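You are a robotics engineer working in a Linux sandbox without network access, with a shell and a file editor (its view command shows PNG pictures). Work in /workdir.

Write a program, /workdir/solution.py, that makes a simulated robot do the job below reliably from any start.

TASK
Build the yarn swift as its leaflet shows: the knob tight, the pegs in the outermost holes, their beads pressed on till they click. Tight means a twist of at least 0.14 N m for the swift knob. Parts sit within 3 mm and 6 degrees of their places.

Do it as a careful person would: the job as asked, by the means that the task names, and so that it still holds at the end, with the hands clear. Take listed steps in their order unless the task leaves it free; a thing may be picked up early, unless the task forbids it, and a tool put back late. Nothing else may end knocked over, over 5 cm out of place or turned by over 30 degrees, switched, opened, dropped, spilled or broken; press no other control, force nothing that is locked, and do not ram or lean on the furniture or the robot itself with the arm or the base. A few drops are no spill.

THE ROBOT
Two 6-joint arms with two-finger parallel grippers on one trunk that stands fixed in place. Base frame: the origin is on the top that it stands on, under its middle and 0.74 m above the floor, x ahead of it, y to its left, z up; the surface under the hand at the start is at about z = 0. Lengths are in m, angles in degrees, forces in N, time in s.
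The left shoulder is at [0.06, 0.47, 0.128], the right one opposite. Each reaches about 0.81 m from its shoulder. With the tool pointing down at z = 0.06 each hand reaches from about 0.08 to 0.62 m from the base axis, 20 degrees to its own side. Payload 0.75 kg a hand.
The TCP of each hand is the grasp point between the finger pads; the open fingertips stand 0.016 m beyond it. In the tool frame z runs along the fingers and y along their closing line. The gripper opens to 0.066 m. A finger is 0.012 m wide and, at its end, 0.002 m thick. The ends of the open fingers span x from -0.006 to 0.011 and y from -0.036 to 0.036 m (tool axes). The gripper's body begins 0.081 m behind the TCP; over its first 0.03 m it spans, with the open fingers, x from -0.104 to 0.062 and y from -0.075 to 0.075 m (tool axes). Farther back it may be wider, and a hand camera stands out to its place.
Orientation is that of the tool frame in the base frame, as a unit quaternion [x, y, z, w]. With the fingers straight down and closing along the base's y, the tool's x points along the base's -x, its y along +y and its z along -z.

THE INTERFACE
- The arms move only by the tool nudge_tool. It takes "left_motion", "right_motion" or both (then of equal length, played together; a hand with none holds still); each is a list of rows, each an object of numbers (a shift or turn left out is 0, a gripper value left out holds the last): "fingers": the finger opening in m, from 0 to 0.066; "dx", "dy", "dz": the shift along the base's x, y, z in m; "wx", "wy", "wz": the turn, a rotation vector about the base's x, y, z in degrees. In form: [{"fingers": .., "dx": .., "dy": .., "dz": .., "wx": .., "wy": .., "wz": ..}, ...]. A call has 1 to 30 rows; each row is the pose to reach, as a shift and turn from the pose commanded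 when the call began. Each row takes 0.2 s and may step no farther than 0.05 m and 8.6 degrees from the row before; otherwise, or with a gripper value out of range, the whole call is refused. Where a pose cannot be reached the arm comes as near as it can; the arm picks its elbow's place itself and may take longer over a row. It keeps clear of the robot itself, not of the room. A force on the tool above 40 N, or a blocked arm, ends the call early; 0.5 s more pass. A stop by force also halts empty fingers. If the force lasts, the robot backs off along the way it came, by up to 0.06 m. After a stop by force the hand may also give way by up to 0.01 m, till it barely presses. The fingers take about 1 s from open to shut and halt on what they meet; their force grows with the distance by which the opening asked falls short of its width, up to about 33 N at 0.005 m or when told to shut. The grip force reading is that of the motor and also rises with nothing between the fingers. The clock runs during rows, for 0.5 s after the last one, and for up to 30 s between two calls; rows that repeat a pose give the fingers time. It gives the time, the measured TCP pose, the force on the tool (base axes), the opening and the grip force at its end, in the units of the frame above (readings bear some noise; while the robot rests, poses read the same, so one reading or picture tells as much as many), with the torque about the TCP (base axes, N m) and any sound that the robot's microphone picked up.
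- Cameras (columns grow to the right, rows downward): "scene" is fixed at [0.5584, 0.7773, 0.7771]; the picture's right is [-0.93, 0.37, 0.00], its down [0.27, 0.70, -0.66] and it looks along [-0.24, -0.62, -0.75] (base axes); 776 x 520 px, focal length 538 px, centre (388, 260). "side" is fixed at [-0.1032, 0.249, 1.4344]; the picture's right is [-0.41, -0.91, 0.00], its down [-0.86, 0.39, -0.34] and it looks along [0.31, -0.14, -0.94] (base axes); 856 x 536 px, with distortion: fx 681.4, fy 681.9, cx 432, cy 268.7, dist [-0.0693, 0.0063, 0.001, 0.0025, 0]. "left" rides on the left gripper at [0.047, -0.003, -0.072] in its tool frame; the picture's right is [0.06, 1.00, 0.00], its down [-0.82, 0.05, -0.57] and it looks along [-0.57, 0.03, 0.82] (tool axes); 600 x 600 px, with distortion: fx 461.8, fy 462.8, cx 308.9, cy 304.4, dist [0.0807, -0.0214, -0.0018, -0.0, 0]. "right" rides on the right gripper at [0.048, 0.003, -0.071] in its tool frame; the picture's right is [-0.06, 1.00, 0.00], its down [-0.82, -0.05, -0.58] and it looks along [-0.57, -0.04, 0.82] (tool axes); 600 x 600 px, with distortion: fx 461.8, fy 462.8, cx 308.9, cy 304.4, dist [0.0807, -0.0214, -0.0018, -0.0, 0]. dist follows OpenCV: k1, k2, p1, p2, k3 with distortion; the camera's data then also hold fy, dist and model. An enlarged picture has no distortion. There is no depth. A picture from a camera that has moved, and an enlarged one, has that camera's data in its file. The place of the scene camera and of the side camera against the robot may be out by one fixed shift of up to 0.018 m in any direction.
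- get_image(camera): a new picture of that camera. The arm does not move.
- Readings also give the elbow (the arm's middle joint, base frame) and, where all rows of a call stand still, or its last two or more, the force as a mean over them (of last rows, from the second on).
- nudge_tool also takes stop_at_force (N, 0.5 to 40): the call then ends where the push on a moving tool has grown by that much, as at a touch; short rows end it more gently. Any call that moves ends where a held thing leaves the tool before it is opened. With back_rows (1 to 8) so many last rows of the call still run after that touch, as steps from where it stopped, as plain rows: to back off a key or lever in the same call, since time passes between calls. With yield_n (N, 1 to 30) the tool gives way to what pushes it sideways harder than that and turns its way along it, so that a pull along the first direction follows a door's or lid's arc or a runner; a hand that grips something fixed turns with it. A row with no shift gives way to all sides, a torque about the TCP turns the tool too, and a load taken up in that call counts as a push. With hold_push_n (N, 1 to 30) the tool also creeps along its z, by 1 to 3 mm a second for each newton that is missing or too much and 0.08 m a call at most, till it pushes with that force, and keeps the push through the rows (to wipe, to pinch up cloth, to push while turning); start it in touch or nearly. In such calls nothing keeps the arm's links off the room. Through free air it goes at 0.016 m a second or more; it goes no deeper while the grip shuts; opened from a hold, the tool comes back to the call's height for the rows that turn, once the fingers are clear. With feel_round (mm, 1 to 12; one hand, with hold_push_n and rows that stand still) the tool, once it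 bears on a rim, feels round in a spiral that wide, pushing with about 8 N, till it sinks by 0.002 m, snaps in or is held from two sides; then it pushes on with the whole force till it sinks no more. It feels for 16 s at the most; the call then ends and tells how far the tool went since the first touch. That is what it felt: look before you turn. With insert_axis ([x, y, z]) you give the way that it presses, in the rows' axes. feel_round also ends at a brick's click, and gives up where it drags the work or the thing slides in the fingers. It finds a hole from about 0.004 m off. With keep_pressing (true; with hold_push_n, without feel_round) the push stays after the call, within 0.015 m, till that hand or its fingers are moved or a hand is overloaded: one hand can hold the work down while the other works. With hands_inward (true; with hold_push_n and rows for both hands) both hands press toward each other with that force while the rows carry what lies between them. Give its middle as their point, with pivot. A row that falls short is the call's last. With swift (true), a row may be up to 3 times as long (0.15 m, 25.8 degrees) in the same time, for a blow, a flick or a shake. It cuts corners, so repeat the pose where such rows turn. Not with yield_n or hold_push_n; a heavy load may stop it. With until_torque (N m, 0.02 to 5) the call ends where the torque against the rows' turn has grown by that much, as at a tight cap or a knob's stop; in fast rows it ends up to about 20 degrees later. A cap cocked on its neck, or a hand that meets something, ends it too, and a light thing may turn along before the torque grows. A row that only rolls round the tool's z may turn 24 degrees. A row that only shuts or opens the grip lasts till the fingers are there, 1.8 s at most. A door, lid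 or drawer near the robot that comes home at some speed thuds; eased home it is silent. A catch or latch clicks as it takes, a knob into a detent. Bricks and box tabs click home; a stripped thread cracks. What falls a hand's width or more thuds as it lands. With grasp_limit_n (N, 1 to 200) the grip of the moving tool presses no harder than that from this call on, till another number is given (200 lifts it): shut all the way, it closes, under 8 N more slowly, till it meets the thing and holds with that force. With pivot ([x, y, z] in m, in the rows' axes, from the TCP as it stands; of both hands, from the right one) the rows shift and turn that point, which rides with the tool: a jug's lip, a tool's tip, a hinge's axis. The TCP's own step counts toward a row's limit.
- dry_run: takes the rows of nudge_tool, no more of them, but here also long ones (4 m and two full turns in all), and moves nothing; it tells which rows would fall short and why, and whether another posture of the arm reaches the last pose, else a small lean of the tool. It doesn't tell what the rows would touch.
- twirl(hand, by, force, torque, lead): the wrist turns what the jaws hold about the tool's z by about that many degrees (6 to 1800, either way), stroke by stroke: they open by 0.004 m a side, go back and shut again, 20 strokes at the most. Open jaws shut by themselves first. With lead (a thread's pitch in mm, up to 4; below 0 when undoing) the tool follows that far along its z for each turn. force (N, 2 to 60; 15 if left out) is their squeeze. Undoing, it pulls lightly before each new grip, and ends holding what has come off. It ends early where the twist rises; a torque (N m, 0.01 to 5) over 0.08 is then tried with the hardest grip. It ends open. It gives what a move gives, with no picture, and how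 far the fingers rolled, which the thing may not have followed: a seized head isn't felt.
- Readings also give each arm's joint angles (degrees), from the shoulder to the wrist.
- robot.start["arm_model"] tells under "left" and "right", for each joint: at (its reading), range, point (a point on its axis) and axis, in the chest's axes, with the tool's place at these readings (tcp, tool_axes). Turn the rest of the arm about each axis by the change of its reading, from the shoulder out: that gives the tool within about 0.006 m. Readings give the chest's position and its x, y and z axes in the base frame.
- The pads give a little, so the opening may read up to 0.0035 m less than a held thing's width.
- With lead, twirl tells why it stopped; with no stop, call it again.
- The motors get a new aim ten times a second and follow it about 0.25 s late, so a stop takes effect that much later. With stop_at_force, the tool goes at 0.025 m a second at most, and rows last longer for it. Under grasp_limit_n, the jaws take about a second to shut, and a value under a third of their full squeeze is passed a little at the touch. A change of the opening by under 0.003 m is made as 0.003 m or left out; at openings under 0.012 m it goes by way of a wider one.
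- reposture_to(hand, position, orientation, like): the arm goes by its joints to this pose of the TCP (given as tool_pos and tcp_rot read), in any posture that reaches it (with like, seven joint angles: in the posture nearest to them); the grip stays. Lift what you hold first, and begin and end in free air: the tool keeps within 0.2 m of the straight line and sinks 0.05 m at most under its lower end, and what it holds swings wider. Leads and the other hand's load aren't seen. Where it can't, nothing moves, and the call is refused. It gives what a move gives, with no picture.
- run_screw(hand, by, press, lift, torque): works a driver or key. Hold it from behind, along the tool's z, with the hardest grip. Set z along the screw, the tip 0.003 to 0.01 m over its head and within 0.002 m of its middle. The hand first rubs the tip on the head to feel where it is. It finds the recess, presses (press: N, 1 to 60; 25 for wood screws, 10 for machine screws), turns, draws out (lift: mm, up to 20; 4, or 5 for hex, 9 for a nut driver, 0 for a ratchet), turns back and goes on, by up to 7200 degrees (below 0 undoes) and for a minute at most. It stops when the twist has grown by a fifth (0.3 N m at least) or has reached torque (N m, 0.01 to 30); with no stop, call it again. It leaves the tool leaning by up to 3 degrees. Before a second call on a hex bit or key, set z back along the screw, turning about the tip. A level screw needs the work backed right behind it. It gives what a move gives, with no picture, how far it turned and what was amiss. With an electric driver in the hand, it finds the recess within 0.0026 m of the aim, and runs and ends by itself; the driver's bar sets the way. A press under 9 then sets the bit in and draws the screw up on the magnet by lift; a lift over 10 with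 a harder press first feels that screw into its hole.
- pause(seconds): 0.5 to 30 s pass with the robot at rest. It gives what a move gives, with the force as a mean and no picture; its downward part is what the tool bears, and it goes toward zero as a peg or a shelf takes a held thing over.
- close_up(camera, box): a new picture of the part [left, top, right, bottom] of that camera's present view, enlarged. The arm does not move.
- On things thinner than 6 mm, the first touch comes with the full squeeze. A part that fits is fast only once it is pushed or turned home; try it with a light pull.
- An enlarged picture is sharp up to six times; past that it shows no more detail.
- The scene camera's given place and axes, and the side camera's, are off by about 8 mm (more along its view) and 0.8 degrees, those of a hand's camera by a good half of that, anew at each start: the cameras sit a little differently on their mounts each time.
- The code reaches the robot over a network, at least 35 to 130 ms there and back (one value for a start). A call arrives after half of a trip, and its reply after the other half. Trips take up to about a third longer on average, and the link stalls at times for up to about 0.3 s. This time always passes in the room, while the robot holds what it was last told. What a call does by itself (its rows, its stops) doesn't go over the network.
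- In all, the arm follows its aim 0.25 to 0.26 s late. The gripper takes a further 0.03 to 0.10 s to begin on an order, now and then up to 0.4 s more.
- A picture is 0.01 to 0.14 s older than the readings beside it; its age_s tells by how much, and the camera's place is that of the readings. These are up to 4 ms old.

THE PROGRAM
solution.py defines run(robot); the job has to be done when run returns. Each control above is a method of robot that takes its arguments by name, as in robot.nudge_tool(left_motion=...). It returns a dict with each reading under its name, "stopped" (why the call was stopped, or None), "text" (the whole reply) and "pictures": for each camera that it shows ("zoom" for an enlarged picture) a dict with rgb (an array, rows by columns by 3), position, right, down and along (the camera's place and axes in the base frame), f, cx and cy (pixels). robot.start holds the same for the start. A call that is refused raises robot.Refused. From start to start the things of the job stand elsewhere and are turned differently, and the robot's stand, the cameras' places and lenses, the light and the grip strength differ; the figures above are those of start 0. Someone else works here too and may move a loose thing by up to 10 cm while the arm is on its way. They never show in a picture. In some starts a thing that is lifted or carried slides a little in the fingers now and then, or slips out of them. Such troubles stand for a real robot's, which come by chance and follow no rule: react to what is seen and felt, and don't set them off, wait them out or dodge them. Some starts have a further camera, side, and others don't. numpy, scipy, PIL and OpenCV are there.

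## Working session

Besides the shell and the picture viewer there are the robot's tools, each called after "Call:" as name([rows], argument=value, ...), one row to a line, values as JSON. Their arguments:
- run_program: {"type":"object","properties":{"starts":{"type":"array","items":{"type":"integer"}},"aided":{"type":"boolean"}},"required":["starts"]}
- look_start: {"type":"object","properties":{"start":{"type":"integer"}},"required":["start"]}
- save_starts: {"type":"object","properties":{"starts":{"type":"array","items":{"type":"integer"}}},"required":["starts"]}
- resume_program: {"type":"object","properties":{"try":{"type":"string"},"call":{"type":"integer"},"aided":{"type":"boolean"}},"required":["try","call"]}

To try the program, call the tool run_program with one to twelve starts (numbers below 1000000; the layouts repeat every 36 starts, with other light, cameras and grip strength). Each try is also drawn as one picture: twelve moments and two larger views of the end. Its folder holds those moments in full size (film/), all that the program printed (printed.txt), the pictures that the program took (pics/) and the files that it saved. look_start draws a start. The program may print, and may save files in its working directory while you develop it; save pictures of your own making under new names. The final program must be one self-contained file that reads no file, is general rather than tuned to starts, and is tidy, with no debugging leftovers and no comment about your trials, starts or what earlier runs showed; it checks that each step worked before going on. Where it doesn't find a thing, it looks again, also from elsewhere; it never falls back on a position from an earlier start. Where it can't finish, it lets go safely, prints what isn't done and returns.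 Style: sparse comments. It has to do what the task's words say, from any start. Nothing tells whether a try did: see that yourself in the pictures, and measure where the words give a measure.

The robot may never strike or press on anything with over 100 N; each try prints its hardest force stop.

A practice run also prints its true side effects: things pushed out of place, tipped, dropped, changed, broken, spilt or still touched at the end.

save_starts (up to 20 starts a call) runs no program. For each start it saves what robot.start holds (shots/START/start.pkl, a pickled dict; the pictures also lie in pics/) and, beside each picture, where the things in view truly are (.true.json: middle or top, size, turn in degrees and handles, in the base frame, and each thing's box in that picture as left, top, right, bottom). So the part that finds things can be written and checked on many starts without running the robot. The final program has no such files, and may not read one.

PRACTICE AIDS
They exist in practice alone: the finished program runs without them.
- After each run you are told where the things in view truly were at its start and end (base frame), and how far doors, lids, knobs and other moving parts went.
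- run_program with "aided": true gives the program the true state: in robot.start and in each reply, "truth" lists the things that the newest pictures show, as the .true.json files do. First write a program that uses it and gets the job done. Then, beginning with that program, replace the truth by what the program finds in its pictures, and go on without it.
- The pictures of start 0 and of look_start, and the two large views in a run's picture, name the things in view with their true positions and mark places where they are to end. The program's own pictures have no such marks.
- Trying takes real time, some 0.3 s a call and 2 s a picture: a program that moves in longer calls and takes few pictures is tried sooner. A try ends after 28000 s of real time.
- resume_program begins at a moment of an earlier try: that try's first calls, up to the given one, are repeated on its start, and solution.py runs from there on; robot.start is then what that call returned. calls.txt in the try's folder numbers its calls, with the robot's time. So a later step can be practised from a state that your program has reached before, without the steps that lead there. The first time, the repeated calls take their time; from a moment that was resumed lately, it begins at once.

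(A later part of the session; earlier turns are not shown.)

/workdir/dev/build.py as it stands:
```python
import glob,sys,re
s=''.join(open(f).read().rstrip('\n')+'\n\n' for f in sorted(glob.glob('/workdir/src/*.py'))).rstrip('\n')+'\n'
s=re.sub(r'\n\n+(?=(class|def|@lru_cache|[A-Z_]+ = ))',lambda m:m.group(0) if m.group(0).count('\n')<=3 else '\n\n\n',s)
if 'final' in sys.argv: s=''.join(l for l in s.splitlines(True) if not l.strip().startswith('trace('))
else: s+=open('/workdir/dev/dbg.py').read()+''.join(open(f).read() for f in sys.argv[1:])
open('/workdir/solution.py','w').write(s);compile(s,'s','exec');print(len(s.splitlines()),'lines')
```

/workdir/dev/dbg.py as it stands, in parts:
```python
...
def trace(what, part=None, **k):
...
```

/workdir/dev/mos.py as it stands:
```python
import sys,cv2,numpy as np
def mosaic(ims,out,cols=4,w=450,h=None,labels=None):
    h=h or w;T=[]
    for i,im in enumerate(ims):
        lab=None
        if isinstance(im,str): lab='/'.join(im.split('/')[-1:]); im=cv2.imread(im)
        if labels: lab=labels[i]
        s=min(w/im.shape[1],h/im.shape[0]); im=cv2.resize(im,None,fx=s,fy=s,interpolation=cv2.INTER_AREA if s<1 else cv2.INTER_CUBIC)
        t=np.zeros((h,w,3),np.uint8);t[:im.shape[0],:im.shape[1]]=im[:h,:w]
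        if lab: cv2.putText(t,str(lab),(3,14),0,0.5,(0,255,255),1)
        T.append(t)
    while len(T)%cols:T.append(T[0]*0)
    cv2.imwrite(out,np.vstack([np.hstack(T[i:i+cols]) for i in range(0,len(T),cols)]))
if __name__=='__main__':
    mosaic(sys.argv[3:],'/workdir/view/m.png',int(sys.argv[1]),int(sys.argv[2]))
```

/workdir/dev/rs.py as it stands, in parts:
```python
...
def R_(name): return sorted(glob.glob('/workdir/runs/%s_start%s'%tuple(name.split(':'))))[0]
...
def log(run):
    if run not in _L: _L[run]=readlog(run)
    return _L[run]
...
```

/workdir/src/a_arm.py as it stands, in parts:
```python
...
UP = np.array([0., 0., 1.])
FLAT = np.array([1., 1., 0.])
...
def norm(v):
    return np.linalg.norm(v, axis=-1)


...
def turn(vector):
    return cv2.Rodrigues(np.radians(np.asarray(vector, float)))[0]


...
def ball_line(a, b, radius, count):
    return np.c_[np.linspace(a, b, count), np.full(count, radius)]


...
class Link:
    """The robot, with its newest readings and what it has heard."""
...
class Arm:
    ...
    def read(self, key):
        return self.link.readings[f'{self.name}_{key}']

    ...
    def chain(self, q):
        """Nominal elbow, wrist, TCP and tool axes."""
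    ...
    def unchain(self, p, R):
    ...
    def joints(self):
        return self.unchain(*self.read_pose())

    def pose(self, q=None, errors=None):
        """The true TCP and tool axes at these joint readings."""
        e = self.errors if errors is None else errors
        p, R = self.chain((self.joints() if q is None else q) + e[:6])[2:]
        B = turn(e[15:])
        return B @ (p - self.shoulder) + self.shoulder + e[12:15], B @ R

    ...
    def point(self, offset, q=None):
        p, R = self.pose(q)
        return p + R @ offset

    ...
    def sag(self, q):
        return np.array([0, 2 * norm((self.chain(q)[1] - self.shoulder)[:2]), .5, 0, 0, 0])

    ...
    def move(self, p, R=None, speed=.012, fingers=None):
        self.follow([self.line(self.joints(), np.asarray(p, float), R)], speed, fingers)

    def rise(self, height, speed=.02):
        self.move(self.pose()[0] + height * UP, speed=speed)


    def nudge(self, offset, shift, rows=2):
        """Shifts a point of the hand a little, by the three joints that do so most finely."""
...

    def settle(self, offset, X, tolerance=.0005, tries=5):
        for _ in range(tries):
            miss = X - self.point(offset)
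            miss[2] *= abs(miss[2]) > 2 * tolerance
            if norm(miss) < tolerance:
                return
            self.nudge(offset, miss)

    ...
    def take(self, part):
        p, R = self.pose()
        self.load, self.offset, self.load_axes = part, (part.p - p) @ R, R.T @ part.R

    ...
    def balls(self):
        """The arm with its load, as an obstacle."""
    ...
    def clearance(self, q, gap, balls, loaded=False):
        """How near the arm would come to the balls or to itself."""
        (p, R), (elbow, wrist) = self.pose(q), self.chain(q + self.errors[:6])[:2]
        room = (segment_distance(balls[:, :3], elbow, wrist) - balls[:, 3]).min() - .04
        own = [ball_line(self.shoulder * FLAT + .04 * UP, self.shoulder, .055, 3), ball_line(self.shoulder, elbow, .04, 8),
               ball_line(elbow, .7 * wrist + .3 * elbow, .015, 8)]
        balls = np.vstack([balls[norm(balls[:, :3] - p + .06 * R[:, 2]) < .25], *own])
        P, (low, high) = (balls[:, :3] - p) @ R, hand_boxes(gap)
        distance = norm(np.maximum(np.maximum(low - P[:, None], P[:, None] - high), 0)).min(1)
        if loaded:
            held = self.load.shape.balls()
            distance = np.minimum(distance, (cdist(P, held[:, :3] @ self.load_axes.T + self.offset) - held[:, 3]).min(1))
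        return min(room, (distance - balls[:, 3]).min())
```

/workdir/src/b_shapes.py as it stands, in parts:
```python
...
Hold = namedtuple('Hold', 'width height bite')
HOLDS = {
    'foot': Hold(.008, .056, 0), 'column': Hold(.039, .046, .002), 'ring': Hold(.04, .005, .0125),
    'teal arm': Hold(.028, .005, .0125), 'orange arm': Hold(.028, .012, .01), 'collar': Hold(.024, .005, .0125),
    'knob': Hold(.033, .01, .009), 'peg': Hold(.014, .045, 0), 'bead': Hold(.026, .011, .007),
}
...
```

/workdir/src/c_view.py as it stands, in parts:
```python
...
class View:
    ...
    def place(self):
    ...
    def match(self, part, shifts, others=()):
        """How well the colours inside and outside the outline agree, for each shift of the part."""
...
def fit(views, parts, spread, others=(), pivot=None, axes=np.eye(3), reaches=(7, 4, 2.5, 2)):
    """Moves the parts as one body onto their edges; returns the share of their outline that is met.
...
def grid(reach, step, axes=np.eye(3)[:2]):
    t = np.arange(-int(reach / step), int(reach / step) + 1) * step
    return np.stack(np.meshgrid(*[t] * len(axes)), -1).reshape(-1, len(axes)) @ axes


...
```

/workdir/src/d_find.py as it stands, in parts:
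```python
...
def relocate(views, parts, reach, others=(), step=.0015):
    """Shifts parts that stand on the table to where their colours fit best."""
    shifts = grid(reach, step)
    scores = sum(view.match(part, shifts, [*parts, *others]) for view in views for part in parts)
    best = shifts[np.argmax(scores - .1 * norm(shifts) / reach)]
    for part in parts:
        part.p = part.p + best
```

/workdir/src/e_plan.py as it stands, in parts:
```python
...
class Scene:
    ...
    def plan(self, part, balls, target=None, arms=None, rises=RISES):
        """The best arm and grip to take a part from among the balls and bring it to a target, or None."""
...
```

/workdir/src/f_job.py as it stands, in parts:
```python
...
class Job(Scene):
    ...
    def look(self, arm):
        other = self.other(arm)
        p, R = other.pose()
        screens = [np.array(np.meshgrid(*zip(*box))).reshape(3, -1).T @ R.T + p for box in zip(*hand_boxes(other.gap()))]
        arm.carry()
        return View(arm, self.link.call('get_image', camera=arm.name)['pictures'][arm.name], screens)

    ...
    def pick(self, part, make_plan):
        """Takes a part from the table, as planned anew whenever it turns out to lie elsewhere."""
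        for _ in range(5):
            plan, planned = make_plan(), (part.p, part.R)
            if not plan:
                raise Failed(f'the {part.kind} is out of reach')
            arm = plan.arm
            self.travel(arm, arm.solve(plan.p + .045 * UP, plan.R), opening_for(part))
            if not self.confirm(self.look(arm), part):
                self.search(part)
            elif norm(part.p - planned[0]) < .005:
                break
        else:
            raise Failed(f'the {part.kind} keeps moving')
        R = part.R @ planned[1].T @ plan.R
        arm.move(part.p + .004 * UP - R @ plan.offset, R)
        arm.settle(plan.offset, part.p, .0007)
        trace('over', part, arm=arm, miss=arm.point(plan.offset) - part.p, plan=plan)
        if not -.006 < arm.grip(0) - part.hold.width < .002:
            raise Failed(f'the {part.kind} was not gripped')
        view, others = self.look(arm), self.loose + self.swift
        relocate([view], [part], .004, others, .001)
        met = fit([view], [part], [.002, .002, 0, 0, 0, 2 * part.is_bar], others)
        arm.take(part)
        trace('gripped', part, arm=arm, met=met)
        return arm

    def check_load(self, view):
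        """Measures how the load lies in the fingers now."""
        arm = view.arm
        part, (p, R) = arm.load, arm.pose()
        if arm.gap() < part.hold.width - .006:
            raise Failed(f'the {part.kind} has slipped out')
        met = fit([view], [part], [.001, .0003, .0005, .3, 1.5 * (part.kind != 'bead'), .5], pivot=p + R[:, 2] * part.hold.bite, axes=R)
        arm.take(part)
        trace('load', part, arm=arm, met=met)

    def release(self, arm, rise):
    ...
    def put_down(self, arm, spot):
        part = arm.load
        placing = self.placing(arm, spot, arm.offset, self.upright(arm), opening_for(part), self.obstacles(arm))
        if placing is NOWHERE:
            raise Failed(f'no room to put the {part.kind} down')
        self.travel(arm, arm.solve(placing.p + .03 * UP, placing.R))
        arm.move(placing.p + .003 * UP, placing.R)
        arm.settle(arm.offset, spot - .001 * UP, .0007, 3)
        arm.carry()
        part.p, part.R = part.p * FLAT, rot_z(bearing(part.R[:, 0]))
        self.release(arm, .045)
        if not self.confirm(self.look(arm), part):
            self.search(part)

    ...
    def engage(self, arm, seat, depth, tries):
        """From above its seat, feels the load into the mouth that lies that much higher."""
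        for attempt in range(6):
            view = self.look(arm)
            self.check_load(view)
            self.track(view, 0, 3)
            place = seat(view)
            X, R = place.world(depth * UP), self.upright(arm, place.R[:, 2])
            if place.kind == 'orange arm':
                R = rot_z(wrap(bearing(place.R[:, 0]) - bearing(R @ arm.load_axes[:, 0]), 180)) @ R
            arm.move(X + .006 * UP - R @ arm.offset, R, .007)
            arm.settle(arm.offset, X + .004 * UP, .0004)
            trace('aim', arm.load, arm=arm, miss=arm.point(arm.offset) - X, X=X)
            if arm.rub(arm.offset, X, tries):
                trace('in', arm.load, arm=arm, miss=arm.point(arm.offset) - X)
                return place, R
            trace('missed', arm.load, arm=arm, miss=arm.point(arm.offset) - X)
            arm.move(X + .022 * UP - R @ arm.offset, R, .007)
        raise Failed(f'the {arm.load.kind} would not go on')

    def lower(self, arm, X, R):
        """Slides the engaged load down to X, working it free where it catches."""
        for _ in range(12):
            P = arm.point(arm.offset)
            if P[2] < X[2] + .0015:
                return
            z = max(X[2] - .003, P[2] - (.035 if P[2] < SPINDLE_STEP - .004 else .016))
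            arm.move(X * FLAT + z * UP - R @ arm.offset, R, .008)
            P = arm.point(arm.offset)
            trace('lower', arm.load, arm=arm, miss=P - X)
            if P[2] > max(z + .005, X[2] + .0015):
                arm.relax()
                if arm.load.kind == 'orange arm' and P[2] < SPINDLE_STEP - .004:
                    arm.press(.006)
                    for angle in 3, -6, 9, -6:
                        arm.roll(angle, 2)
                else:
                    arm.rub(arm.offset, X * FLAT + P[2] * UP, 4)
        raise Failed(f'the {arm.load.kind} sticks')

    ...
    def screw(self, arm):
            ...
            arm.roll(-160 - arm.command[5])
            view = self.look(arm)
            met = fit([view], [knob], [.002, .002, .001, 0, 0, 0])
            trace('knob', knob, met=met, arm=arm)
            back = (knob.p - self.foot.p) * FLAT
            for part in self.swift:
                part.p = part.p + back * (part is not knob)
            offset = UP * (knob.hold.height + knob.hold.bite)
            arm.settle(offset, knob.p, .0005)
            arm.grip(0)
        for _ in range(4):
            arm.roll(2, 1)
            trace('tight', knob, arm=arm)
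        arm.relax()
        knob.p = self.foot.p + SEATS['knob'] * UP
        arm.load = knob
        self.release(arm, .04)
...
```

```bash
cd /workdir && cat runs/026_start3/trace.txt | cut -c1-220 | head -90; cat dev/off.py; ls runs/026_start3 | head -20
```

```text
44 64s site foot [403.3,50.6,0.0] site=[263.3,0.6,0.0]
44 64s away column [259.7,-11.6,0.0] spot=[160.0,-200.0,0.0]
47 84s confirm column [259.8,-12.2,0.0] err[-3.2,-2.2,0.0] tilt0/0.0 score=0.82
50 88s over column [259.8,-12.2,0.0] r g61.0 F[-1.3,-2.2,-0.3] cost0.6 pitch0 miss=[-0.2,-0.6,-1.1]
52 89s gripped column [259.7,-11.6,0.0] err[-3.3,-1.6,0.0] tilt0/0.0 r g36.9 F[-1.1,0.3,0.6] off[1.1,0.5,47.0] met=0.88
59 98s confirm column [159.9,-199.6,0.0] err[-4.1,-1.6,0.0] tilt0/0.0 score=0.79
59 98s site foot [403.3,50.6,0.0] site=[263.3,0.6,0.0]
59 98s away collar [384.7,-87.5,0.0] spot=[200.0,-280.0,0.0]
61 102s confirm collar [384.7,-88.0,0.0] err[-3.3,-2.0,-0.5] tilt0/0.0 score=0.85
63 104s over collar [384.7,-88.0,0.0] r g46.0 F[-3.1,-4.2,1.7] cost0.9 pitch0 miss=[0.4,0.1,0.2]
65 106s gripped collar [384.2,-87.6,0.0] err[-3.8,-2.6,-0.5] tilt0/0.0 r g22.6 F[-3.1,-3.4,1.9] off[2.2,0.9,17.3] met=0.60
73 117s confirm collar [199.3,-280.9,0.0] err[-4.7,-1.9,-0.5] tilt0/0.0 score=0.85
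73 117s site foot [403.3,50.6,0.0] site=[263.3,0.6,0.0]
73 117s away bead [292.6,-89.9,0.0] spot=[80.0,-140.0,0.0]
75 122s confirm bead [292.6,-90.6,0.0] err[-3.4,-2.6,0.0] tilt0/0.0 score=0.71
79 127s over bead [292.6,-90.6,0.0] r g47.7 F[-0.9,-0.1,0.1] cost0.6 pitch0 miss=[0.5,0.4,0.7]
81 128s gripped bead [291.3,-90.5,0.0] err[-3.7,-2.5,0.0] tilt0/0.0 r g24.5 F[-1.3,-2.6,0.0] off[2.1,0.8,18.9] met=0.54
88 138s confirm bead [79.9,-139.2,0.0] err[-4.1,-2.2,0.0] tilt0/0.0 score=0.65
88 138s site foot [403.3,50.6,0.0] site=[263.3,0.6,0.0]
91 148s confirm foot [403.5,50.3,0.0] err[-2.5,-1.7,0.0] tilt0/0.0 score=0.75
97 154s over foot [403.5,50.3,0.0] l g30.0 F[6.7,-9.2,1.6] cost0.5 pitch0 miss=[0.8,-0.7,-1.6]
99 156s gripped foot [403.5,50.3,0.0] err[-2.5,-1.7,0.0] tilt0/0.0 l g7.8 F[2.9,-2.8,-0.7] off[2.7,-0.2,54.4] met=0.85
106 169s confirm foot [264.8,-0.1,0.0] err[-3.2,-1.1,0.0] tilt0/0.0 score=0.91
106 169s site foot [264.8,-0.1,0.0] site=[264.8,-0.1,0.0]
109 178s confirm column [159.8,-199.9,0.0] err[-4.2,-1.9,0.0] tilt0/0.0 score=0.75
112 182s over column [159.8,-199.9,0.0] r g60.6 F[1.0,1.6,0.4] cost0.6 pitch0 miss=[0.1,0.3,0.3]
114 183s gripped column [158.5,-199.6,0.0] err[-3.5,-1.6,-1.0] tilt0/0.0 r g36.9 F[-0.4,0.3,0.1] off[2.0,0.1,48.2] met=0.59
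117 188s load column [262.8,-0.4,140.0] err[-3.9,-2.2,0.0] tilt1/0.7 r g36.9 F[-7.2,-17.2,-6.7] off[2.8,0.9,47.1] met=0.84
117 188s track foot [264.2,-0.6,0.0] err[-3.8,-1.6,0.0] tilt0/0.0 met=0.92
123 195s aim column [262.8,-0.4,140.0] r g36.9 F[7.2,14.2,1.3] miss=[1.0,-0.6,1.4] X=[264.2,-0.6,117.7]
124 197s in column [262.8,-0.4,140.0] r g36.5 F[-4.2,-8.9,-2.0] miss=[-0.9,1.4,-4.6]
125 198s lower column [262.8,-0.4,140.0] r g35.2 F[8.7,18.0,3.0] miss=[-0.6,1.3,71.1]
126 200s lower column [262.8,-0.4,140.0] r g35.2 F[4.1,8.8,3.9] miss=[0.0,1.4,38.3]
127 202s lower column [262.8,-0.4,140.0] r g35.2 F[0.4,2.7,4.9] miss=[0.3,0.9,4.1]
128 203s lower column [262.8,-0.4,140.0] r g35.2 F[2.5,4.8,8.1] miss=[0.6,0.9,-1.0]
132 207s track foot [264.1,-0.5,0.0] err[-3.9,-1.5,0.0] tilt0/0.0 met=0.88
132 207s seated column [264.1,-0.5,22.0] err[-3.9,-1.5,0.0] tilt0/0.0 met0.86 d[-0.0,-0.1,0.7] match0.83
134 214s confirm ring [475.8,-276.4,0.0] err[-4.2,-2.4,-0.5] tilt0/0.0 score=0.90
140 221s over ring [475.8,-276.4,0.0] r g61.9 F[-1.2,0.4,0.8] cost3.1 pitch0 miss=[-0.6,0.6,0.6]
142 222s gripped ring [476.0,-275.9,0.0] err[-5.0,-2.9,-0.5] tilt0/0.0 r g38.2 F[-4.7,-1.0,0.2] off[3.2,-0.6,18.1] met=0.58
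145 230s load ring [262.6,-0.8,139.5] err[-2.3,-1.7,3.0] tilt2/1.5 r g37.8 F[-7.0,-15.2,-4.5] off[3.4,-0.2,18.0] met=0.25
145 230s track foot [264.2,-0.8,0.0] err[-3.8,-1.8,0.0] tilt0/0.0 met=0.88
151 237s aim ring [262.6,-0.8,139.5] r g37.8 F[-5.7,-13.0,-3.9] miss=[-0.5,-0.5,3.6] X=[264.2,-0.8,117.7]
153 240s in ring [262.6,-0.8,139.5] r g37.8 F[2.0,4.3,2.8] miss=[1.1,1.1,-4.4]
154 241s lower ring [262.6,-0.8,139.5] r g37.8 F[4.1,10.0,3.1] miss=[0.9,0.6,30.0]
155 243s lower ring [262.6,-0.8,139.5] r g37.8 F[2.0,2.8,11.3] miss=[1.4,0.9,2.6]
161 252s lower ring [262.6,-0.8,139.5] r g37.8 F[4.6,8.0,13.0] miss=[1.2,0.2,2.3]
167 260s lower ring [262.6,-0.8,139.5] r g37.8 F[4.1,6.2,13.5] miss=[1.7,1.0,2.3]
173 269s lower ring [262.6,-0.8,139.5] r g37.8 F[4.1,8.8,10.5] miss=[1.0,0.2,2.2]
179 278s lower ring [262.6,-0.8,139.5] r g37.8 F[3.9,7.1,13.1] miss=[1.1,0.5,2.2]
185 286s lower ring [262.6,-0.8,139.5] r g37.8 F[3.8,6.8,11.6] miss=[1.3,0.8,2.0]
186 288s lower ring [262.6,-0.8,139.5] r g37.8 F[4.8,5.4,10.0] miss=[1.1,1.0,2.0]
187 289s lower ring [262.6,-0.8,139.5] r g37.8 F[0.5,1.3,10.3] miss=[1.2,1.0,2.0]
188 290s lower ring [262.6,-0.8,139.5] r g37.8 F[3.5,4.7,11.2] miss=[1.2,0.9,2.0]
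189 291s lower ring [262.6,-0.8,139.5] r g37.8 F[-0.8,-2.7,7.8] miss=[1.2,0.9,2.0]
190 292s lower ring [262.6,-0.8,139.5] r g37.8 F[0.4,0.0,9.7] miss=[1.2,1.0,2.0]
Traceback (most recent call last):
  File "solution.py", line 1698, in run
    try: _run(SPY)
         ~~~~^^^^^
  File "solution.py", line 1629, in run
    Job(robot).build()
    ~~~~~~~~~~~~~~~~^^
  File "solution.py", line 1621, in build
    self.stack(kind)
    ~~~~~~~~~~^^^^^^
  File "solution.py", line 1464, in stack
    self.lower(arm, place.p + .0105 * UP * (kind == 'orange arm'), R)
    ~~~~~~~~~~^^^^^^^^^^^^^^^^^^^^^^^^^^^^^^^^^^^^^^^^^^^^^^^^^^^^^^^
  File "solution.py", line 1422, in lower
    raise Failed(f'the {arm.load.kind} sticks')
<run_path>.Failed: the ring sticks

import sys,glob,pickle,time,os
sys.path.insert(0,'/workdir/dev')
for f in sorted(glob.glob('/workdir/src/*.py')): exec(compile(open(f).read(),f,'exec'))
from mos import mosaic
np.set_printoptions(precision=4,suppress=True,linewidth=200)
KIND={'swift foot':'foot','turned column':'column','bearing ring':'ring','brass collar':'collar','teal swift arm':'teal arm','orange swift arm':'orange arm','swift peg':'peg','swift knob':'knob','peg bead':'bead'}
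def true_parts(T): return [Part(KIND[t['name']],[*t['centre'][:2],t['foot_top_z'][0]],rot_z(t['yaw'])) for t in T if t['name'] in KIND]
def readlog(run):
    LOG=pickle.load(open(run+'/log.pkl','rb'));fs=sorted((f for f in glob.glob(run+'/pics/*.png') if not f.split('/')[-1].startswith('000_')),key=lambda f:int(f.split('/')[-1].split('_')[0]))
    L=[l for l in LOG[1:] if l[2]['pictures']];fs=fs[len(fs)-len(L):]
    for l,f in zip(L,fs): l[2]['file']=f
    return LOG
def picture(d):
    pic=dict(list(d['pictures'].values())[0]);pic['rgb']=cv2.imread(d['file'])[:,:,::-1].copy();return pic
def views(run):
    LOG=readlog(run)
    class Rb: start=LOG[0][2]
    link=Link(Rb);arms={n:Arm(link,n) for n in('left','right')};V=[];T={}
    for name,kw,d,tag in LOG[1:]:
        if 'left_tool_pos' in d: link.readings=d
        if d['pictures']:
            v=View(arms[kw['camera']],picture(d));v.tag=tag;v.n=d['n'];v.truth=d.get('truth');V.append(v)
            for t in d.get('truth',[]): T.setdefault((t['name'],tuple(t['centre'])),t)
    return list(arms.values()),V,list(T.values())
def draw(v,parts,mask=True):
    im=v.rgb[:,:,::-1].copy()
    if mask: cv2.drawContours(im,cv2.findContours(np.uint8(v.free),cv2.RETR_LIST,cv2.CHAIN_APPROX_NONE)[0],-1,(255,0,255),1)
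    for o in parts:
        for q in v.project(v.outline(o,parts,5)[0]): cv2.circle(im,(int(q[0]*16),int(q[1]*16)),10,(0,0,255),-1,cv2.LINE_AA,4)
    return im
calls.txt
end.pkl
film
film.png
log.pkl
pics
printed.txt
solution.py
trace.txt
```

View /workdir/start0/pics/000_scene.png

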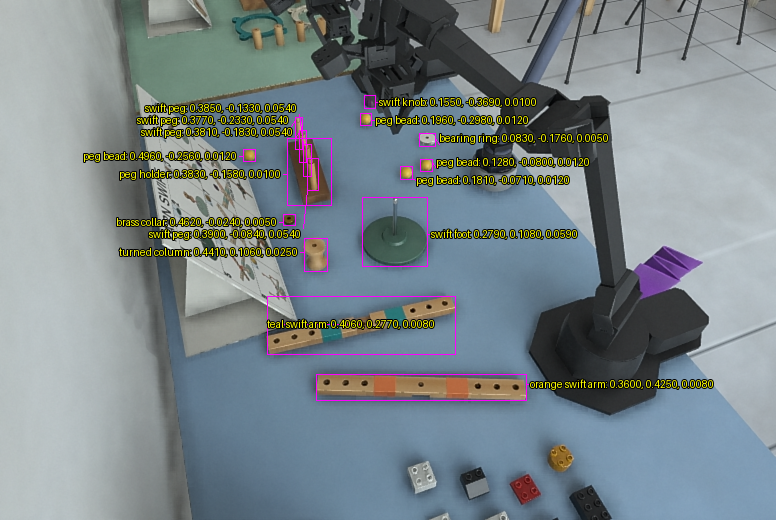

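```bash
cd /workdir/dev && cat > j1.py <<'EOF'
from rs import *
run=R_(sys.argv[1]);L=log(run);name=sys.argv[2];a,b=map(int,sys.argv[3:5])
class Rb: start=L[0][2]
link=Link(Rb);arm=Arm(link,name);cmd=arm.joints()
np.set_printoptions(precision=2,suppress=True,linewidth=200,floatmode='fixed',sign=' ')
last=arm.joints()
for nm,kw,d,_ in L[1:b+1]:
    if 'left_tool_pos' in d: link.readings=d
    if nm=='reposture_to' and kw['hand']==name: cmd=arm.unchain(np.array(kw['position']),Rotation.from_quat(kw['orientation']).as_matrix())
    if nm=='nudge_tool' and name+'_motion' in kw:
        r=kw[name+'_motion'][-1];p,R=arm.chain(cmd)[2:]
        cmd=arm.unchain(p+[r['dx'],r['dy'],r['dz']],turn([r['wx'],r['wy'],r['wz']])@R)
    if d.get('stopped'): cmd=arm.joints()
    q=arm.joints()
    if d['n']>=a and nm!='get_image': print(d['n'],'%-14s'%'/'.join([s for s in d['stack'][1:] if s not in('play','run','push','call')][:2])[:14],len(kw.get(name+'_motion',[])),'lead',cmd+arm.sag(q)-q,'moved',q-last,'F',d.get(name+'_wrist_force'))
    last=q
EOF
python3 j1.py 026:3 right 133 155; python3 j1.py 026:3 left 90 104
```

```text
133 follow/drive   27 lead [-0.06  0.77  0.36 -0.06 -0.40  0.21] moved [ -41.66   -9.54   33.40    0.35  -24.53 -161.01] F [1.0, 1.5, 3.0]
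135 follow/move    5 lead [ 0.10  0.69  0.31 -0.02  0.03  0.06] moved [ 0.41  3.43  3.06 -0.42 -6.78  0.77] F [1.4, -0.2, 2.6]
136 nudge/settle   2 lead [-0.07  0.52 -0.01 -0.29 -0.32 -0.15] moved [ 0.07  0.54  0.01 -0.19 -0.10  0.15] F [-7.8, -3.0, 3.2]
137 nudge/settle   2 lead [-0.10 -0.07  0.15 -0.22 -0.51  0.01] moved [ 0.10  0.07 -0.15 -0.24  0.18 -0.01] F [-0.2, 1.0, 3.5]
138 nudge/settle   2 lead [-0.09  0.07 -0.12 -0.22 -0.09  0.03] moved [ 0.09 -0.07  0.12 -0.23 -0.21 -0.03] F [2.3, 1.1, 3.6]
139 nudge/settle   2 lead [-0.11 -0.00  0.03 -0.16 -0.27 -0.02] moved [ 0.11  0.00 -0.03 -0.30  0.02  0.02] F [-1.0, -1.2, 2.1]
140 nudge/settle   2 lead [ 0.00  0.01  0.01 -0.42 -0.01 -0.00] moved [ 0.00 -0.01 -0.01 -0.00  0.01  0.00] F [-1.2, 0.4, 0.8]
141 grip/pick      1 lead [-0.02 -0.00  0.03 -0.23 -0.23 -0.00] moved [ 0.02  0.01 -0.03 -0.18  0.22  0.00] F [-4.7, -1.0, 0.2]
143 follow/move    2 lead [ 0.01 -1.03 -0.43 -0.04 -0.01  0.01] moved [-0.00 -1.28 -1.29  0.00  3.19 -0.41] F [-0.7, 0.3, -5.2]
144 follow/drive   27 lead [ 0.29  0.55 -0.53  0.03  0.03  0.46] moved [ 40.54   6.70 -35.31   2.35  28.03 159.79] F [-7.0, -15.2, -4.5]
146 follow/move    3 lead [-0.09 -1.10  0.74 -0.02 -0.38 -0.34] moved [-0.01 -0.77  4.96 -0.40 -5.17 -0.04] F [7.1, 16.4, 2.7]
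147 nudge/settle   2 lead [-0.02 -0.42 -0.46  0.13  0.38 -0.01] moved [ 0.02 -0.27  0.46 -0.13 -0.38  0.01] F [-0.6, -2.3, -3.7]
148 nudge/settle   2 lead [-0.01 -0.69  0.06  0.33 -0.22 -0.02] moved [ 0.01  0.00 -0.06 -0.03  0.22  0.02] F [3.8, 6.7, -1.6]
149 nudge/settle   2 lead [-0.01 -0.62 -0.02  0.31 -0.33 -0.01] moved [ 0.01 -0.04  0.02 -0.00  0.01  0.01] F [0.4, 0.0, -3.4]
150 nudge/settle   2 lead [-0.00 -0.66  0.09  0.30 -0.42 -0.01] moved [ 0.00  0.02 -0.09 -0.00  0.07  0.01] F [-1.9, -5.6, -4.9]
151 nudge/settle   2 lead [ 0.03  0.02 -0.00  0.03 -0.31  0.05] moved [-0.03 -0.02  0.00  0.26 -0.02 -0.05] F [-5.7, -13.0, -3.9]
152 rub/engage     5 lead [ 0.03  0.99  0.40  0.03 -0.60  0.04] moved [ 0.00  0.35 -0.40 -0.03  0.20  0.01] F [-6.3, -14.0, 3.0]
153 rub/engage     5 lead [ 0.14  0.55  0.25 -0.04 -0.03  0.13] moved [-0.11  0.68  0.15  0.04 -0.57 -0.09] F [2.0, 4.3, 2.8]
154 follow/move    3 lead [ 0.20 -0.07  0.51  0.32 -0.04 -0.34] moved [ 0.01 -1.32  4.44 -0.04 -4.62 -0.12] F [4.1, 10.0, 3.1]
155 follow/move    5 lead [ 0.16  0.97  0.81  0.38 -0.35 -0.13] moved [-0.05  1.06  3.47 -0.04 -4.45 -0.29] F [2.0, 2.8, 11.3]
90 follow/drive   18 lead [-0.29 -1.80  1.78 -0.01 -0.60 -0.30] moved [-40.50  71.96 -53.92  -0.45 -17.56  -4.99] F [14.4, -15.4, 1.1]
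92 follow/move    4 lead [-0.20 -0.77  0.65 -0.17 -0.09 -0.20] moved [-0.07  0.06  6.87  0.54 -7.42 -0.18] F [10.7, -11.9, 1.1]
93 nudge/settle   2 lead [-0.02  0.71 -0.24  0.03 -0.03 -0.09] moved [ 0.02  0.03  0.24 -0.43  0.03  0.09] F [-2.9, 3.2, 1.6]
94 nudge/settle   2 lead [-0.01 -0.15  0.21  0.34 -0.12 -0.01] moved [ 0.01  0.15 -0.21  0.01 -0.19  0.01] F [2.6, -2.8, 1.3]
95 nudge/settle   2 lead [ 0.04  0.04 -0.23  0.23 -0.05  0.05] moved [-0.04 -0.04  0.23  0.08  0.38 -0.05] F [-4.8, 6.6, -1.9]
96 nudge/settle   2 lead [-0.03  0.05 -0.09 -0.05 -0.31 -0.07] moved [ 0.03 -0.05  0.09  0.37 -0.24  0.07] F [-4.9, 7.0, -1.3]
97 nudge/settle   2 lead [-0.01  0.12 -0.41 -0.19  0.55  0.05] moved [ 0.01 -0.13  0.41 -0.29 -0.96 -0.05] F [6.7, -9.2, 1.6]
98 grip/pick      1 lead [-0.12  0.05 -0.29  0.03  0.36  0.01] moved [ 0.11  0.07 -0.12 -0.21  0.19  0.04] F [2.9, -2.8, -0.7]
100 follow/move    20 lead [-2.78 -0.58  0.48 -1.23 -0.21  0.02] moved [-13.32  -7.27  13.08   1.12  -5.83 -16.12] F [13.4, -9.1, 2.0]
101 follow/move    8 lead [-2.96  0.69 -0.75 -1.13 -0.08 -0.33] moved [-2.82  0.13 -0.24 -0.22  0.41 -2.65] F [-0.9, 20.0, 1.1]
102 relax/slide_fo 2 lead [ 0.00  0.04 -0.09 -0.00  0.05  0.11] moved [-0.00 -0.04  0.09  0.00 -0.05 -0.11] F [-0.7, -1.0, 1.0]
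103 grip/release   1 lead [-0.01 -0.03  0.04 -0.00 -0.01  0.10] moved [ 0.01  0.08 -0.13 -0.00  0.06  0.01] F [0.6, -1.3, 1.2]
104 follow/move    6 lead [ 0.16 -1.00  0.07 -0.05 -0.56  0.43] moved [  0.03  -2.37 -13.94  -0.05  16.96   0.12] F [-1.6, 3.2, -4.9]
```

```bash
cd /workdir && python3 - <<'EOF'
import re
def sub(f,a,b,n=1):
    s=open(f).read();assert s.count(a)>=1,(f,a);open(f,'w').write(s.replace(a,b,n))
A,B,C,D,E,F=['src/'+n for n in ('a_arm.py','b_shapes.py','c_view.py','d_find.py','e_plan.py','f_job.py')]
sub(A,'''        self.move(self.pose()[0] + height * UP, speed=speed)


''','''        self.move(self.pose()[0] + height * UP, speed=speed)

''')
sub(A,'''    def settle(self, offset, X, tolerance=.0005, tries=5):
        for _ in range(tries):
            miss = X - self.point(offset)
            miss[2] *= abs(miss[2]) > 2 * tolerance
            if norm(miss) < tolerance:
                return
''','''    def settle(self, offset, X, tolerance=.0007, in_height=.0012, tries=4):
        for _ in range(tries):
            miss = X - self.point(offset)
            miss[2] *= abs(miss[2]) > in_height
            if norm(miss) < tolerance:
                return
''')
sub(A,'''        own = [ball_line(self.shoulder * FLAT + .04 * UP, self.shoulder, .055, 3), ball_line(self.shoulder, elbow, .04, 8),
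               ball_line(elbow, .7 * wrist + .3 * elbow, .015, 8)]
''','''        own = [ball_line(self.shoulder * FLAT + .04 * UP, self.shoulder, .055, 3), ball_line(self.shoulder, elbow, .04, 8),
               ball_line(elbow, .7 * wrist + .3 * elbow, .015, 8)]
''')
sub(A,'''        return min(room, (distance - balls[:, 3]).min())''','''        distance -= balls[:, 3]
        return min(room, distance[:-8].min(), 5 * distance[-8:].min())''')
sub(B,"'foot': Hold(.008, .056, 0), 'column': Hold(.039, .046, .002)","'foot': Hold(.008, .056, .01), 'column': Hold(.04, .005, .0125)")
sub(B,"'peg': Hold(.014, .045, 0)","'peg': Hold(.015, .02, .01)")
sub(F,'''        met = fit([view], [part], [.001, .0003, .0005, .3, 1.5 * (part.kind != 'bead'), .5], pivot=p + R[:, 2] * part.hold.bite, axes=R)
        arm.take(part)
        trace('load', part, arm=arm, met=met)
''','''        shifts = grid(.008, .001, R.T[::2])
        part.p = part.p + shifts[np.argmax(view.match(part, shifts) - 10 * norm(shifts))]
        spread = np.r_[.003, .001, .003, np.array([1.5, 3, part.is_bar]) * (part.kind != 'bead')]
        met = fit([view], [part], spread, (), p + R[:, 2] * part.hold.bite, R, (14, 9, 6, 4, 3, 2))
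        arm.take(part)
        trace('load', part, arm=arm, met=met)
        return met
''')
sub(F,'''        view, others = self.look(arm), self.loose + self.swift
        relocate([view], [part], .004, others, .001)
        met = fit([view], [part], [.002, .002, 0, 0, 0, 2 * part.is_bar], others)
        arm.take(part)
        trace('gripped', part, arm=arm, met=met)
        return arm
''','''        arm.take(part)
        if part is not self.foot:
            self.check_load(self.look(arm))
        return arm
''')
sub(F,"arm.settle(plan.offset, part.p, .0007)","arm.settle(plan.offset, part.p, .001)")
sub(F,"arm.settle(arm.offset, spot - .001 * UP, .0007, 3)","arm.settle(arm.offset, spot - .001 * UP, .003)")
sub(F,"arm.settle(arm.offset, X + .004 * UP, .0004)","arm.settle(arm.offset, X + .004 * UP, .0006, .002)")
sub(F,"arm.settle(offset, knob.p, .0005)","arm.settle(offset, knob.p, .0005, .002)")
sub(F,'''            if P[2] < X[2] + .0015:
                return
''','''            if P[2] < X[2] + .0025:
                return
''')
sub(F,"if P[2] > max(z + .005, X[2] + .0015):","if P[2] > max(z + .005, X[2] + .0025):")
sub(F,"self.lower(arm, place.p + .0105 * UP * (kind == 'orange arm'), R)","self.lower(arm, place.p + {'column': .013, 'orange arm': .0105}.get(kind, 0) * UP, R)")
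EOF
python3 dev/build.py
```

```text
1706 lines
```

Call:
run_program(starts=[1,3,23,10], aided=true)

```text
start 1: the program ran to its end; ended at 398 s after 259 calls; force stops 0; side effects: none; picture: runs/027_start1/film.png
truly, at the start (base frame, m): swift foot middle [0.252, 0.006, 0.059], turned 89.0 degrees; turned column middle [0.406, -0.078, 0.025], turned -20.0 degrees; bearing ring middle [0.288, -0.284, 0.005], turned 8.0 degrees; brass collar middle [0.253, -0.229, 0.005], turned 179.0 degrees; teal swift arm middle [0.296, 0.134, 0.008], turned 180.0 degrees; orange swift arm middle [0.153, 0.296, 0.008], turned -20.0 degrees; swift peg middle [0.412, -0.211, 0.054], turned -90.0 degrees; swift peg middle [0.412, -0.261, 0.054], turned -90.0 degrees; swift peg middle [0.412, -0.311, 0.054], turned -90.0 degrees; swift peg middle [0.412, -0.361, 0.054], turned -90.0 degrees; swift knob middle [0.257, -0.133, 0.01], turned -53.0 degrees; peg bead middle [0.267, -0.345, 0.012], turned -6.0 degrees; peg bead middle [0.58, -0.272, 0.012], turned -42.0 degrees; peg bead middle [0.148, -0.345, 0.012], turned 131.0 degrees; peg bead middle [0.314, -0.221, 0.012], turned -97.0 degrees; black two-by-two sloped brick middle [0.348, 0.491, 0.012], turned 89.0 degrees
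truly, at the end (base frame, m): swift foot middle [0.248, 0.011, 0.059], turned 77.0 degrees; turned column middle [0.248, 0.011, 0.047], turned -9.0 degrees; bearing ring middle [0.248, 0.011, 0.077], turned -33.0 degrees; brass collar middle [0.248, 0.011, 0.102], turned -130.0 degrees; teal swift arm middle [0.248, 0.011, 0.089], turned 135.0 degrees; orange swift arm middle [0.248, 0.011, 0.089], turned -135.0 degrees; swift peg middle [0.412, -0.211, 0.054], turned -90.0 degrees; swift peg middle [0.412, -0.261, 0.054], turned -90.0 degrees; swift peg middle [0.412, -0.311, 0.054], turned -90.0 degrees; swift peg middle [0.412, -0.361, 0.054], turned -90.0 degrees; swift knob middle [0.248, 0.011, 0.117], turned 123.0 degrees; peg bead middle [0.267, -0.345, 0.012], turned -6.0 degrees; peg bead middle [0.58, -0.272, 0.012], turned -42.0 degrees; peg bead middle [0.148, -0.345, 0.012], turned 131.0 degrees; peg bead middle [0.314, -0.221, 0.012], turned -97.0 degrees; peg holder middle [0.412, -0.286, 0.01], turned -90.0 degrees
File "solution.py", line 1700, in run | File "solution.py", line 1631, in run | File "solution.py", line 1625, in build | File "solution.py", line 1574, in set_peg | File "solution.py", line 1568, in fetch | File "solution.py", line 1187, in pick | raise Failed(f'the {part.kind} keeps moving') | <run_path>.Failed: the peg keeps moving
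cpu 31 s, 259 calls, 7 mounted

start 3: the program ran to its end; ended at 536 s after 327 calls; force stops 0; side effects: none; picture: runs/027_start3/film.png
truly, at the start (base frame, m): swift foot middle [0.406, 0.052, 0.059], turned -163.0 degrees; turned column middle [0.263, -0.01, 0.025], turned -38.0 degrees; bearing ring middle [0.48, -0.274, 0.005], turned 49.0 degrees; brass collar middle [0.388, -0.086, 0.005], turned 141.0 degrees; teal swift arm middle [0.368, 0.174, 0.008], turned -3.0 degrees; orange swift arm middle [0.271, 0.347, 0.008], turned 1.0 degrees; swift peg middle [0.41, -0.175, 0.054], turned -90.0 degrees; swift peg middle [0.41, -0.225, 0.054], turned -90.0 degrees; swift peg middle [0.41, -0.275, 0.054], turned -90.0 degrees; swift peg middle [0.41, -0.325, 0.054], turned -90.0 degrees; swift knob middle [0.318, -0.482, 0.01], turned 179.0 degrees; peg bead middle [0.29, -0.317, 0.012], turned -125.0 degrees; peg bead middle [0.391, -0.387, 0.012], turned -29.0 degrees; peg bead middle [0.296, -0.088, 0.012], turned -75.0 degrees; peg bead middle [0.276, -0.221, 0.012], turned 133.0 degrees; white two-by-two brick middle [0.416, 0.455, 0.012], turned 87.0 degrees
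truly, at the end (base frame, m): swift foot middle [0.265, 0.005, 0.059], turned -131.0 degrees; turned column middle [0.265, 0.005, 0.047], turned -57.0 degrees; bearing ring middle [0.265, 0.005, 0.077], turned -82.0 degrees; brass collar middle [0.266, 0.006, 0.102], turned 160.0 degrees; teal swift arm middle [0.265, 0.006, 0.089], turned -36.0 degrees; orange swift arm middle [0.265, 0.006, 0.089], turned -126.0 degrees; swift peg middle [0.41, -0.175, 0.054], turned -90.0 degrees; swift peg middle [0.41, -0.225, 0.054], turned -90.0 degrees; swift peg middle [0.41, -0.275, 0.054], turned -90.0 degrees; swift peg middle [0.41, -0.325, 0.054], turned -90.0 degrees; swift knob middle [0.265, 0.005, 0.117], turned 20.0 degrees; peg bead middle [0.29, -0.317, 0.012], turned -125.0 degrees; peg bead middle [0.391, -0.387, 0.012], turned -29.0 degrees; peg bead middle [0.084, -0.137, 0.012], turned -77.0 degrees; peg bead middle [0.346, -0.286, 0.012], turned 131.0 degrees; peg holder middle [0.41, -0.25, 0.01], turned -90.0 degrees
File "solution.py", line 1700, in run | File "solution.py", line 1631, in run | File "solution.py", line 1625, in build | File "solution.py", line 1574, in set_peg | File "solution.py", line 1568, in fetch | File "solution.py", line 1187, in pick | raise Failed(f'the {part.kind} keeps moving') | <run_path>.Failed: the peg keeps moving
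cpu 38 s, 327 calls, 7 mounted

start 23: the program ran to its end; ended at 499 s after 318 calls; force stops 0; side effects: none; picture: runs/027_start23/film.png
truly, at the start (base frame, m): swift foot middle [0.268, 0.061, 0.059], turned -102.0 degrees; turned column middle [0.23, 0.205, 0.025], turned 147.0 degrees; bearing ring middle [0.425, 0.156, 0.005], turned -141.0 degrees; brass collar middle [0.188, -0.265, 0.005], turned 76.0 degrees; teal swift arm middle [0.442, 0.275, 0.008], turned 0.0 degrees; orange swift arm middle [0.449, 0.396, 0.008], turned -173.0 degrees; swift peg middle [0.38, -0.108, 0.054], turned -88.0 degrees; swift peg middle [0.382, -0.158, 0.054], turned -88.0 degrees; swift peg middle [0.384, -0.208, 0.054], turned -88.0 degrees; swift peg middle [0.386, -0.258, 0.054], turned -88.0 degrees; swift knob middle [0.298, -0.371, 0.01], turned 25.0 degrees; peg bead middle [0.273, -0.28, 0.012], turned -29.0 degrees; peg bead middle [0.375, -0.029, 0.012], turned -80.0 degrees; peg bead middle [0.153, 0.023, 0.012], turned -128.0 degrees; peg bead middle [0.538, -0.285, 0.012], turned 52.0 degrees; peg holder middle [0.383, -0.183, 0.01], turned -88.0 degrees
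truly, at the end (base frame, m): swift foot middle [0.238, 0.013, 0.059], turned -118.0 degrees; turned column middle [0.238, 0.013, 0.047], turned 107.0 degrees; bearing ring middle [0.238, 0.013, 0.077], turned 179.0 degrees; brass collar middle [0.238, 0.013, 0.102], turned 76.0 degrees; teal swift arm middle [0.237, 0.013, 0.089], turned -163.0 degrees; orange swift arm middle [0.238, 0.013, 0.089], turned 107.0 degrees; swift peg middle [0.38, -0.108, 0.054], turned -88.0 degrees; swift peg middle [0.382, -0.158, 0.054], turned -88.0 degrees; swift peg middle [0.384, -0.208, 0.054], turned -88.0 degrees; swift peg middle [0.386, -0.258, 0.054], turned -88.0 degrees; swift knob middle [0.238, 0.013, 0.117], turned -156.0 degrees; peg bead middle [0.273, -0.28, 0.012], turned -29.0 degrees; peg bead middle [0.122, -0.181, 0.012], turned -125.0 degrees; peg bead middle [0.042, 0.118, 0.012], turned -114.0 degrees; peg bead middle [0.538, -0.285, 0.012], turned 52.0 degrees; peg holder middle [0.383, -0.183, 0.01], turned -88.0 degrees
File "solution.py", line 1700, in run | File "solution.py", line 1631, in run | File "solution.py", line 1625, in build | File "solution.py", line 1574, in set_peg | File "solution.py", line 1568, in fetch | File "solution.py", line 1187, in pick | raise Failed(f'the {part.kind} keeps moving') | <run_path>.Failed: the peg keeps moving
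cpu 38 s, 318 calls, 7 mounted

start 10: the program ran to its end; ended at 349 s after 237 calls; force stops 0; side effects: swift ring is still touched; picture: runs/027_start10/film.png
truly, at the start (base frame, m): swift foot middle [0.252, 0.116, 0.059], turned 63.0 degrees; turned column middle [0.243, -0.016, 0.025], turned 38.0 degrees; bearing ring middle [0.282, -0.259, 0.005], turned 175.0 degrees; brass collar middle [0.146, -0.203, 0.005], turned -26.0 degrees; teal swift arm middle [0.261, 0.268, 0.008], turned 5.0 degrees; orange swift arm middle [0.448, 0.417, 0.008], turned 20.0 degrees; swift peg middle [0.464, 0.027, 0.054], turned -86.0 degrees; swift peg middle [0.467, -0.022, 0.054], turned -86.0 degrees; swift peg middle [0.47, -0.072, 0.054], turned -86.0 degrees; swift peg middle [0.474, -0.122, 0.054], turned -86.0 degrees; swift knob middle [0.25, -0.111, 0.01], turned -84.0 degrees; peg bead middle [0.388, 0.159, 0.012], turned 100.0 degrees; peg bead middle [0.382, -0.089, 0.012], turned 105.0 degrees; peg bead middle [0.17, -0.364, 0.012], turned 113.0 degrees; peg bead middle [0.374, -0.227, 0.012], turned 155.0 degrees; peg holder middle [0.469, -0.047, 0.01], turned -86.0 degrees
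truly, at the end (base frame, m): swift foot middle [0.264, 0.019, 0.059], turned 48.0 degrees; turned column middle [0.265, 0.019, 0.047], turned 51.0 degrees; bearing ring middle [0.264, 0.018, 0.117], turned -154.0 degrees; brass collar middle [0.146, -0.203, 0.005], turned -26.0 degrees; teal swift arm middle [0.261, 0.268, 0.008], turned 5.0 degrees; orange swift arm middle [0.448, 0.417, 0.008], turned 20.0 degrees; swift peg middle [0.464, 0.027, 0.054], turned -86.0 degrees; swift peg middle [0.467, -0.022, 0.054], turned -86.0 degrees; swift peg middle [0.47, -0.072, 0.054], turned -86.0 degrees; swift peg middle [0.474, -0.122, 0.054], turned -86.0 degrees; swift knob middle [0.183, -0.279, 0.01], turned -69.0 degrees; peg bead middle [0.421, 0.184, 0.012], turned 86.0 degrees; peg bead middle [0.463, -0.237, 0.012], turned 89.0 degrees; peg bead middle [0.17, -0.364, 0.012], turned 113.0 degrees; peg bead middle [0.374, -0.227, 0.012], turned 155.0 degrees; peg holder middle [0.469, -0.047, 0.01], turned -86.0 degrees
File "solution.py", line 1700, in run | File "solution.py", line 1631, in run | File "solution.py", line 1623, in build | File "solution.py", line 1466, in stack | File "solution.py", line 1424, in lower | raise Failed(f'the {arm.load.kind} sticks') | <run_path>.Failed: the ring sticks
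cpu 28 s, 237 calls, 2 mounted
```

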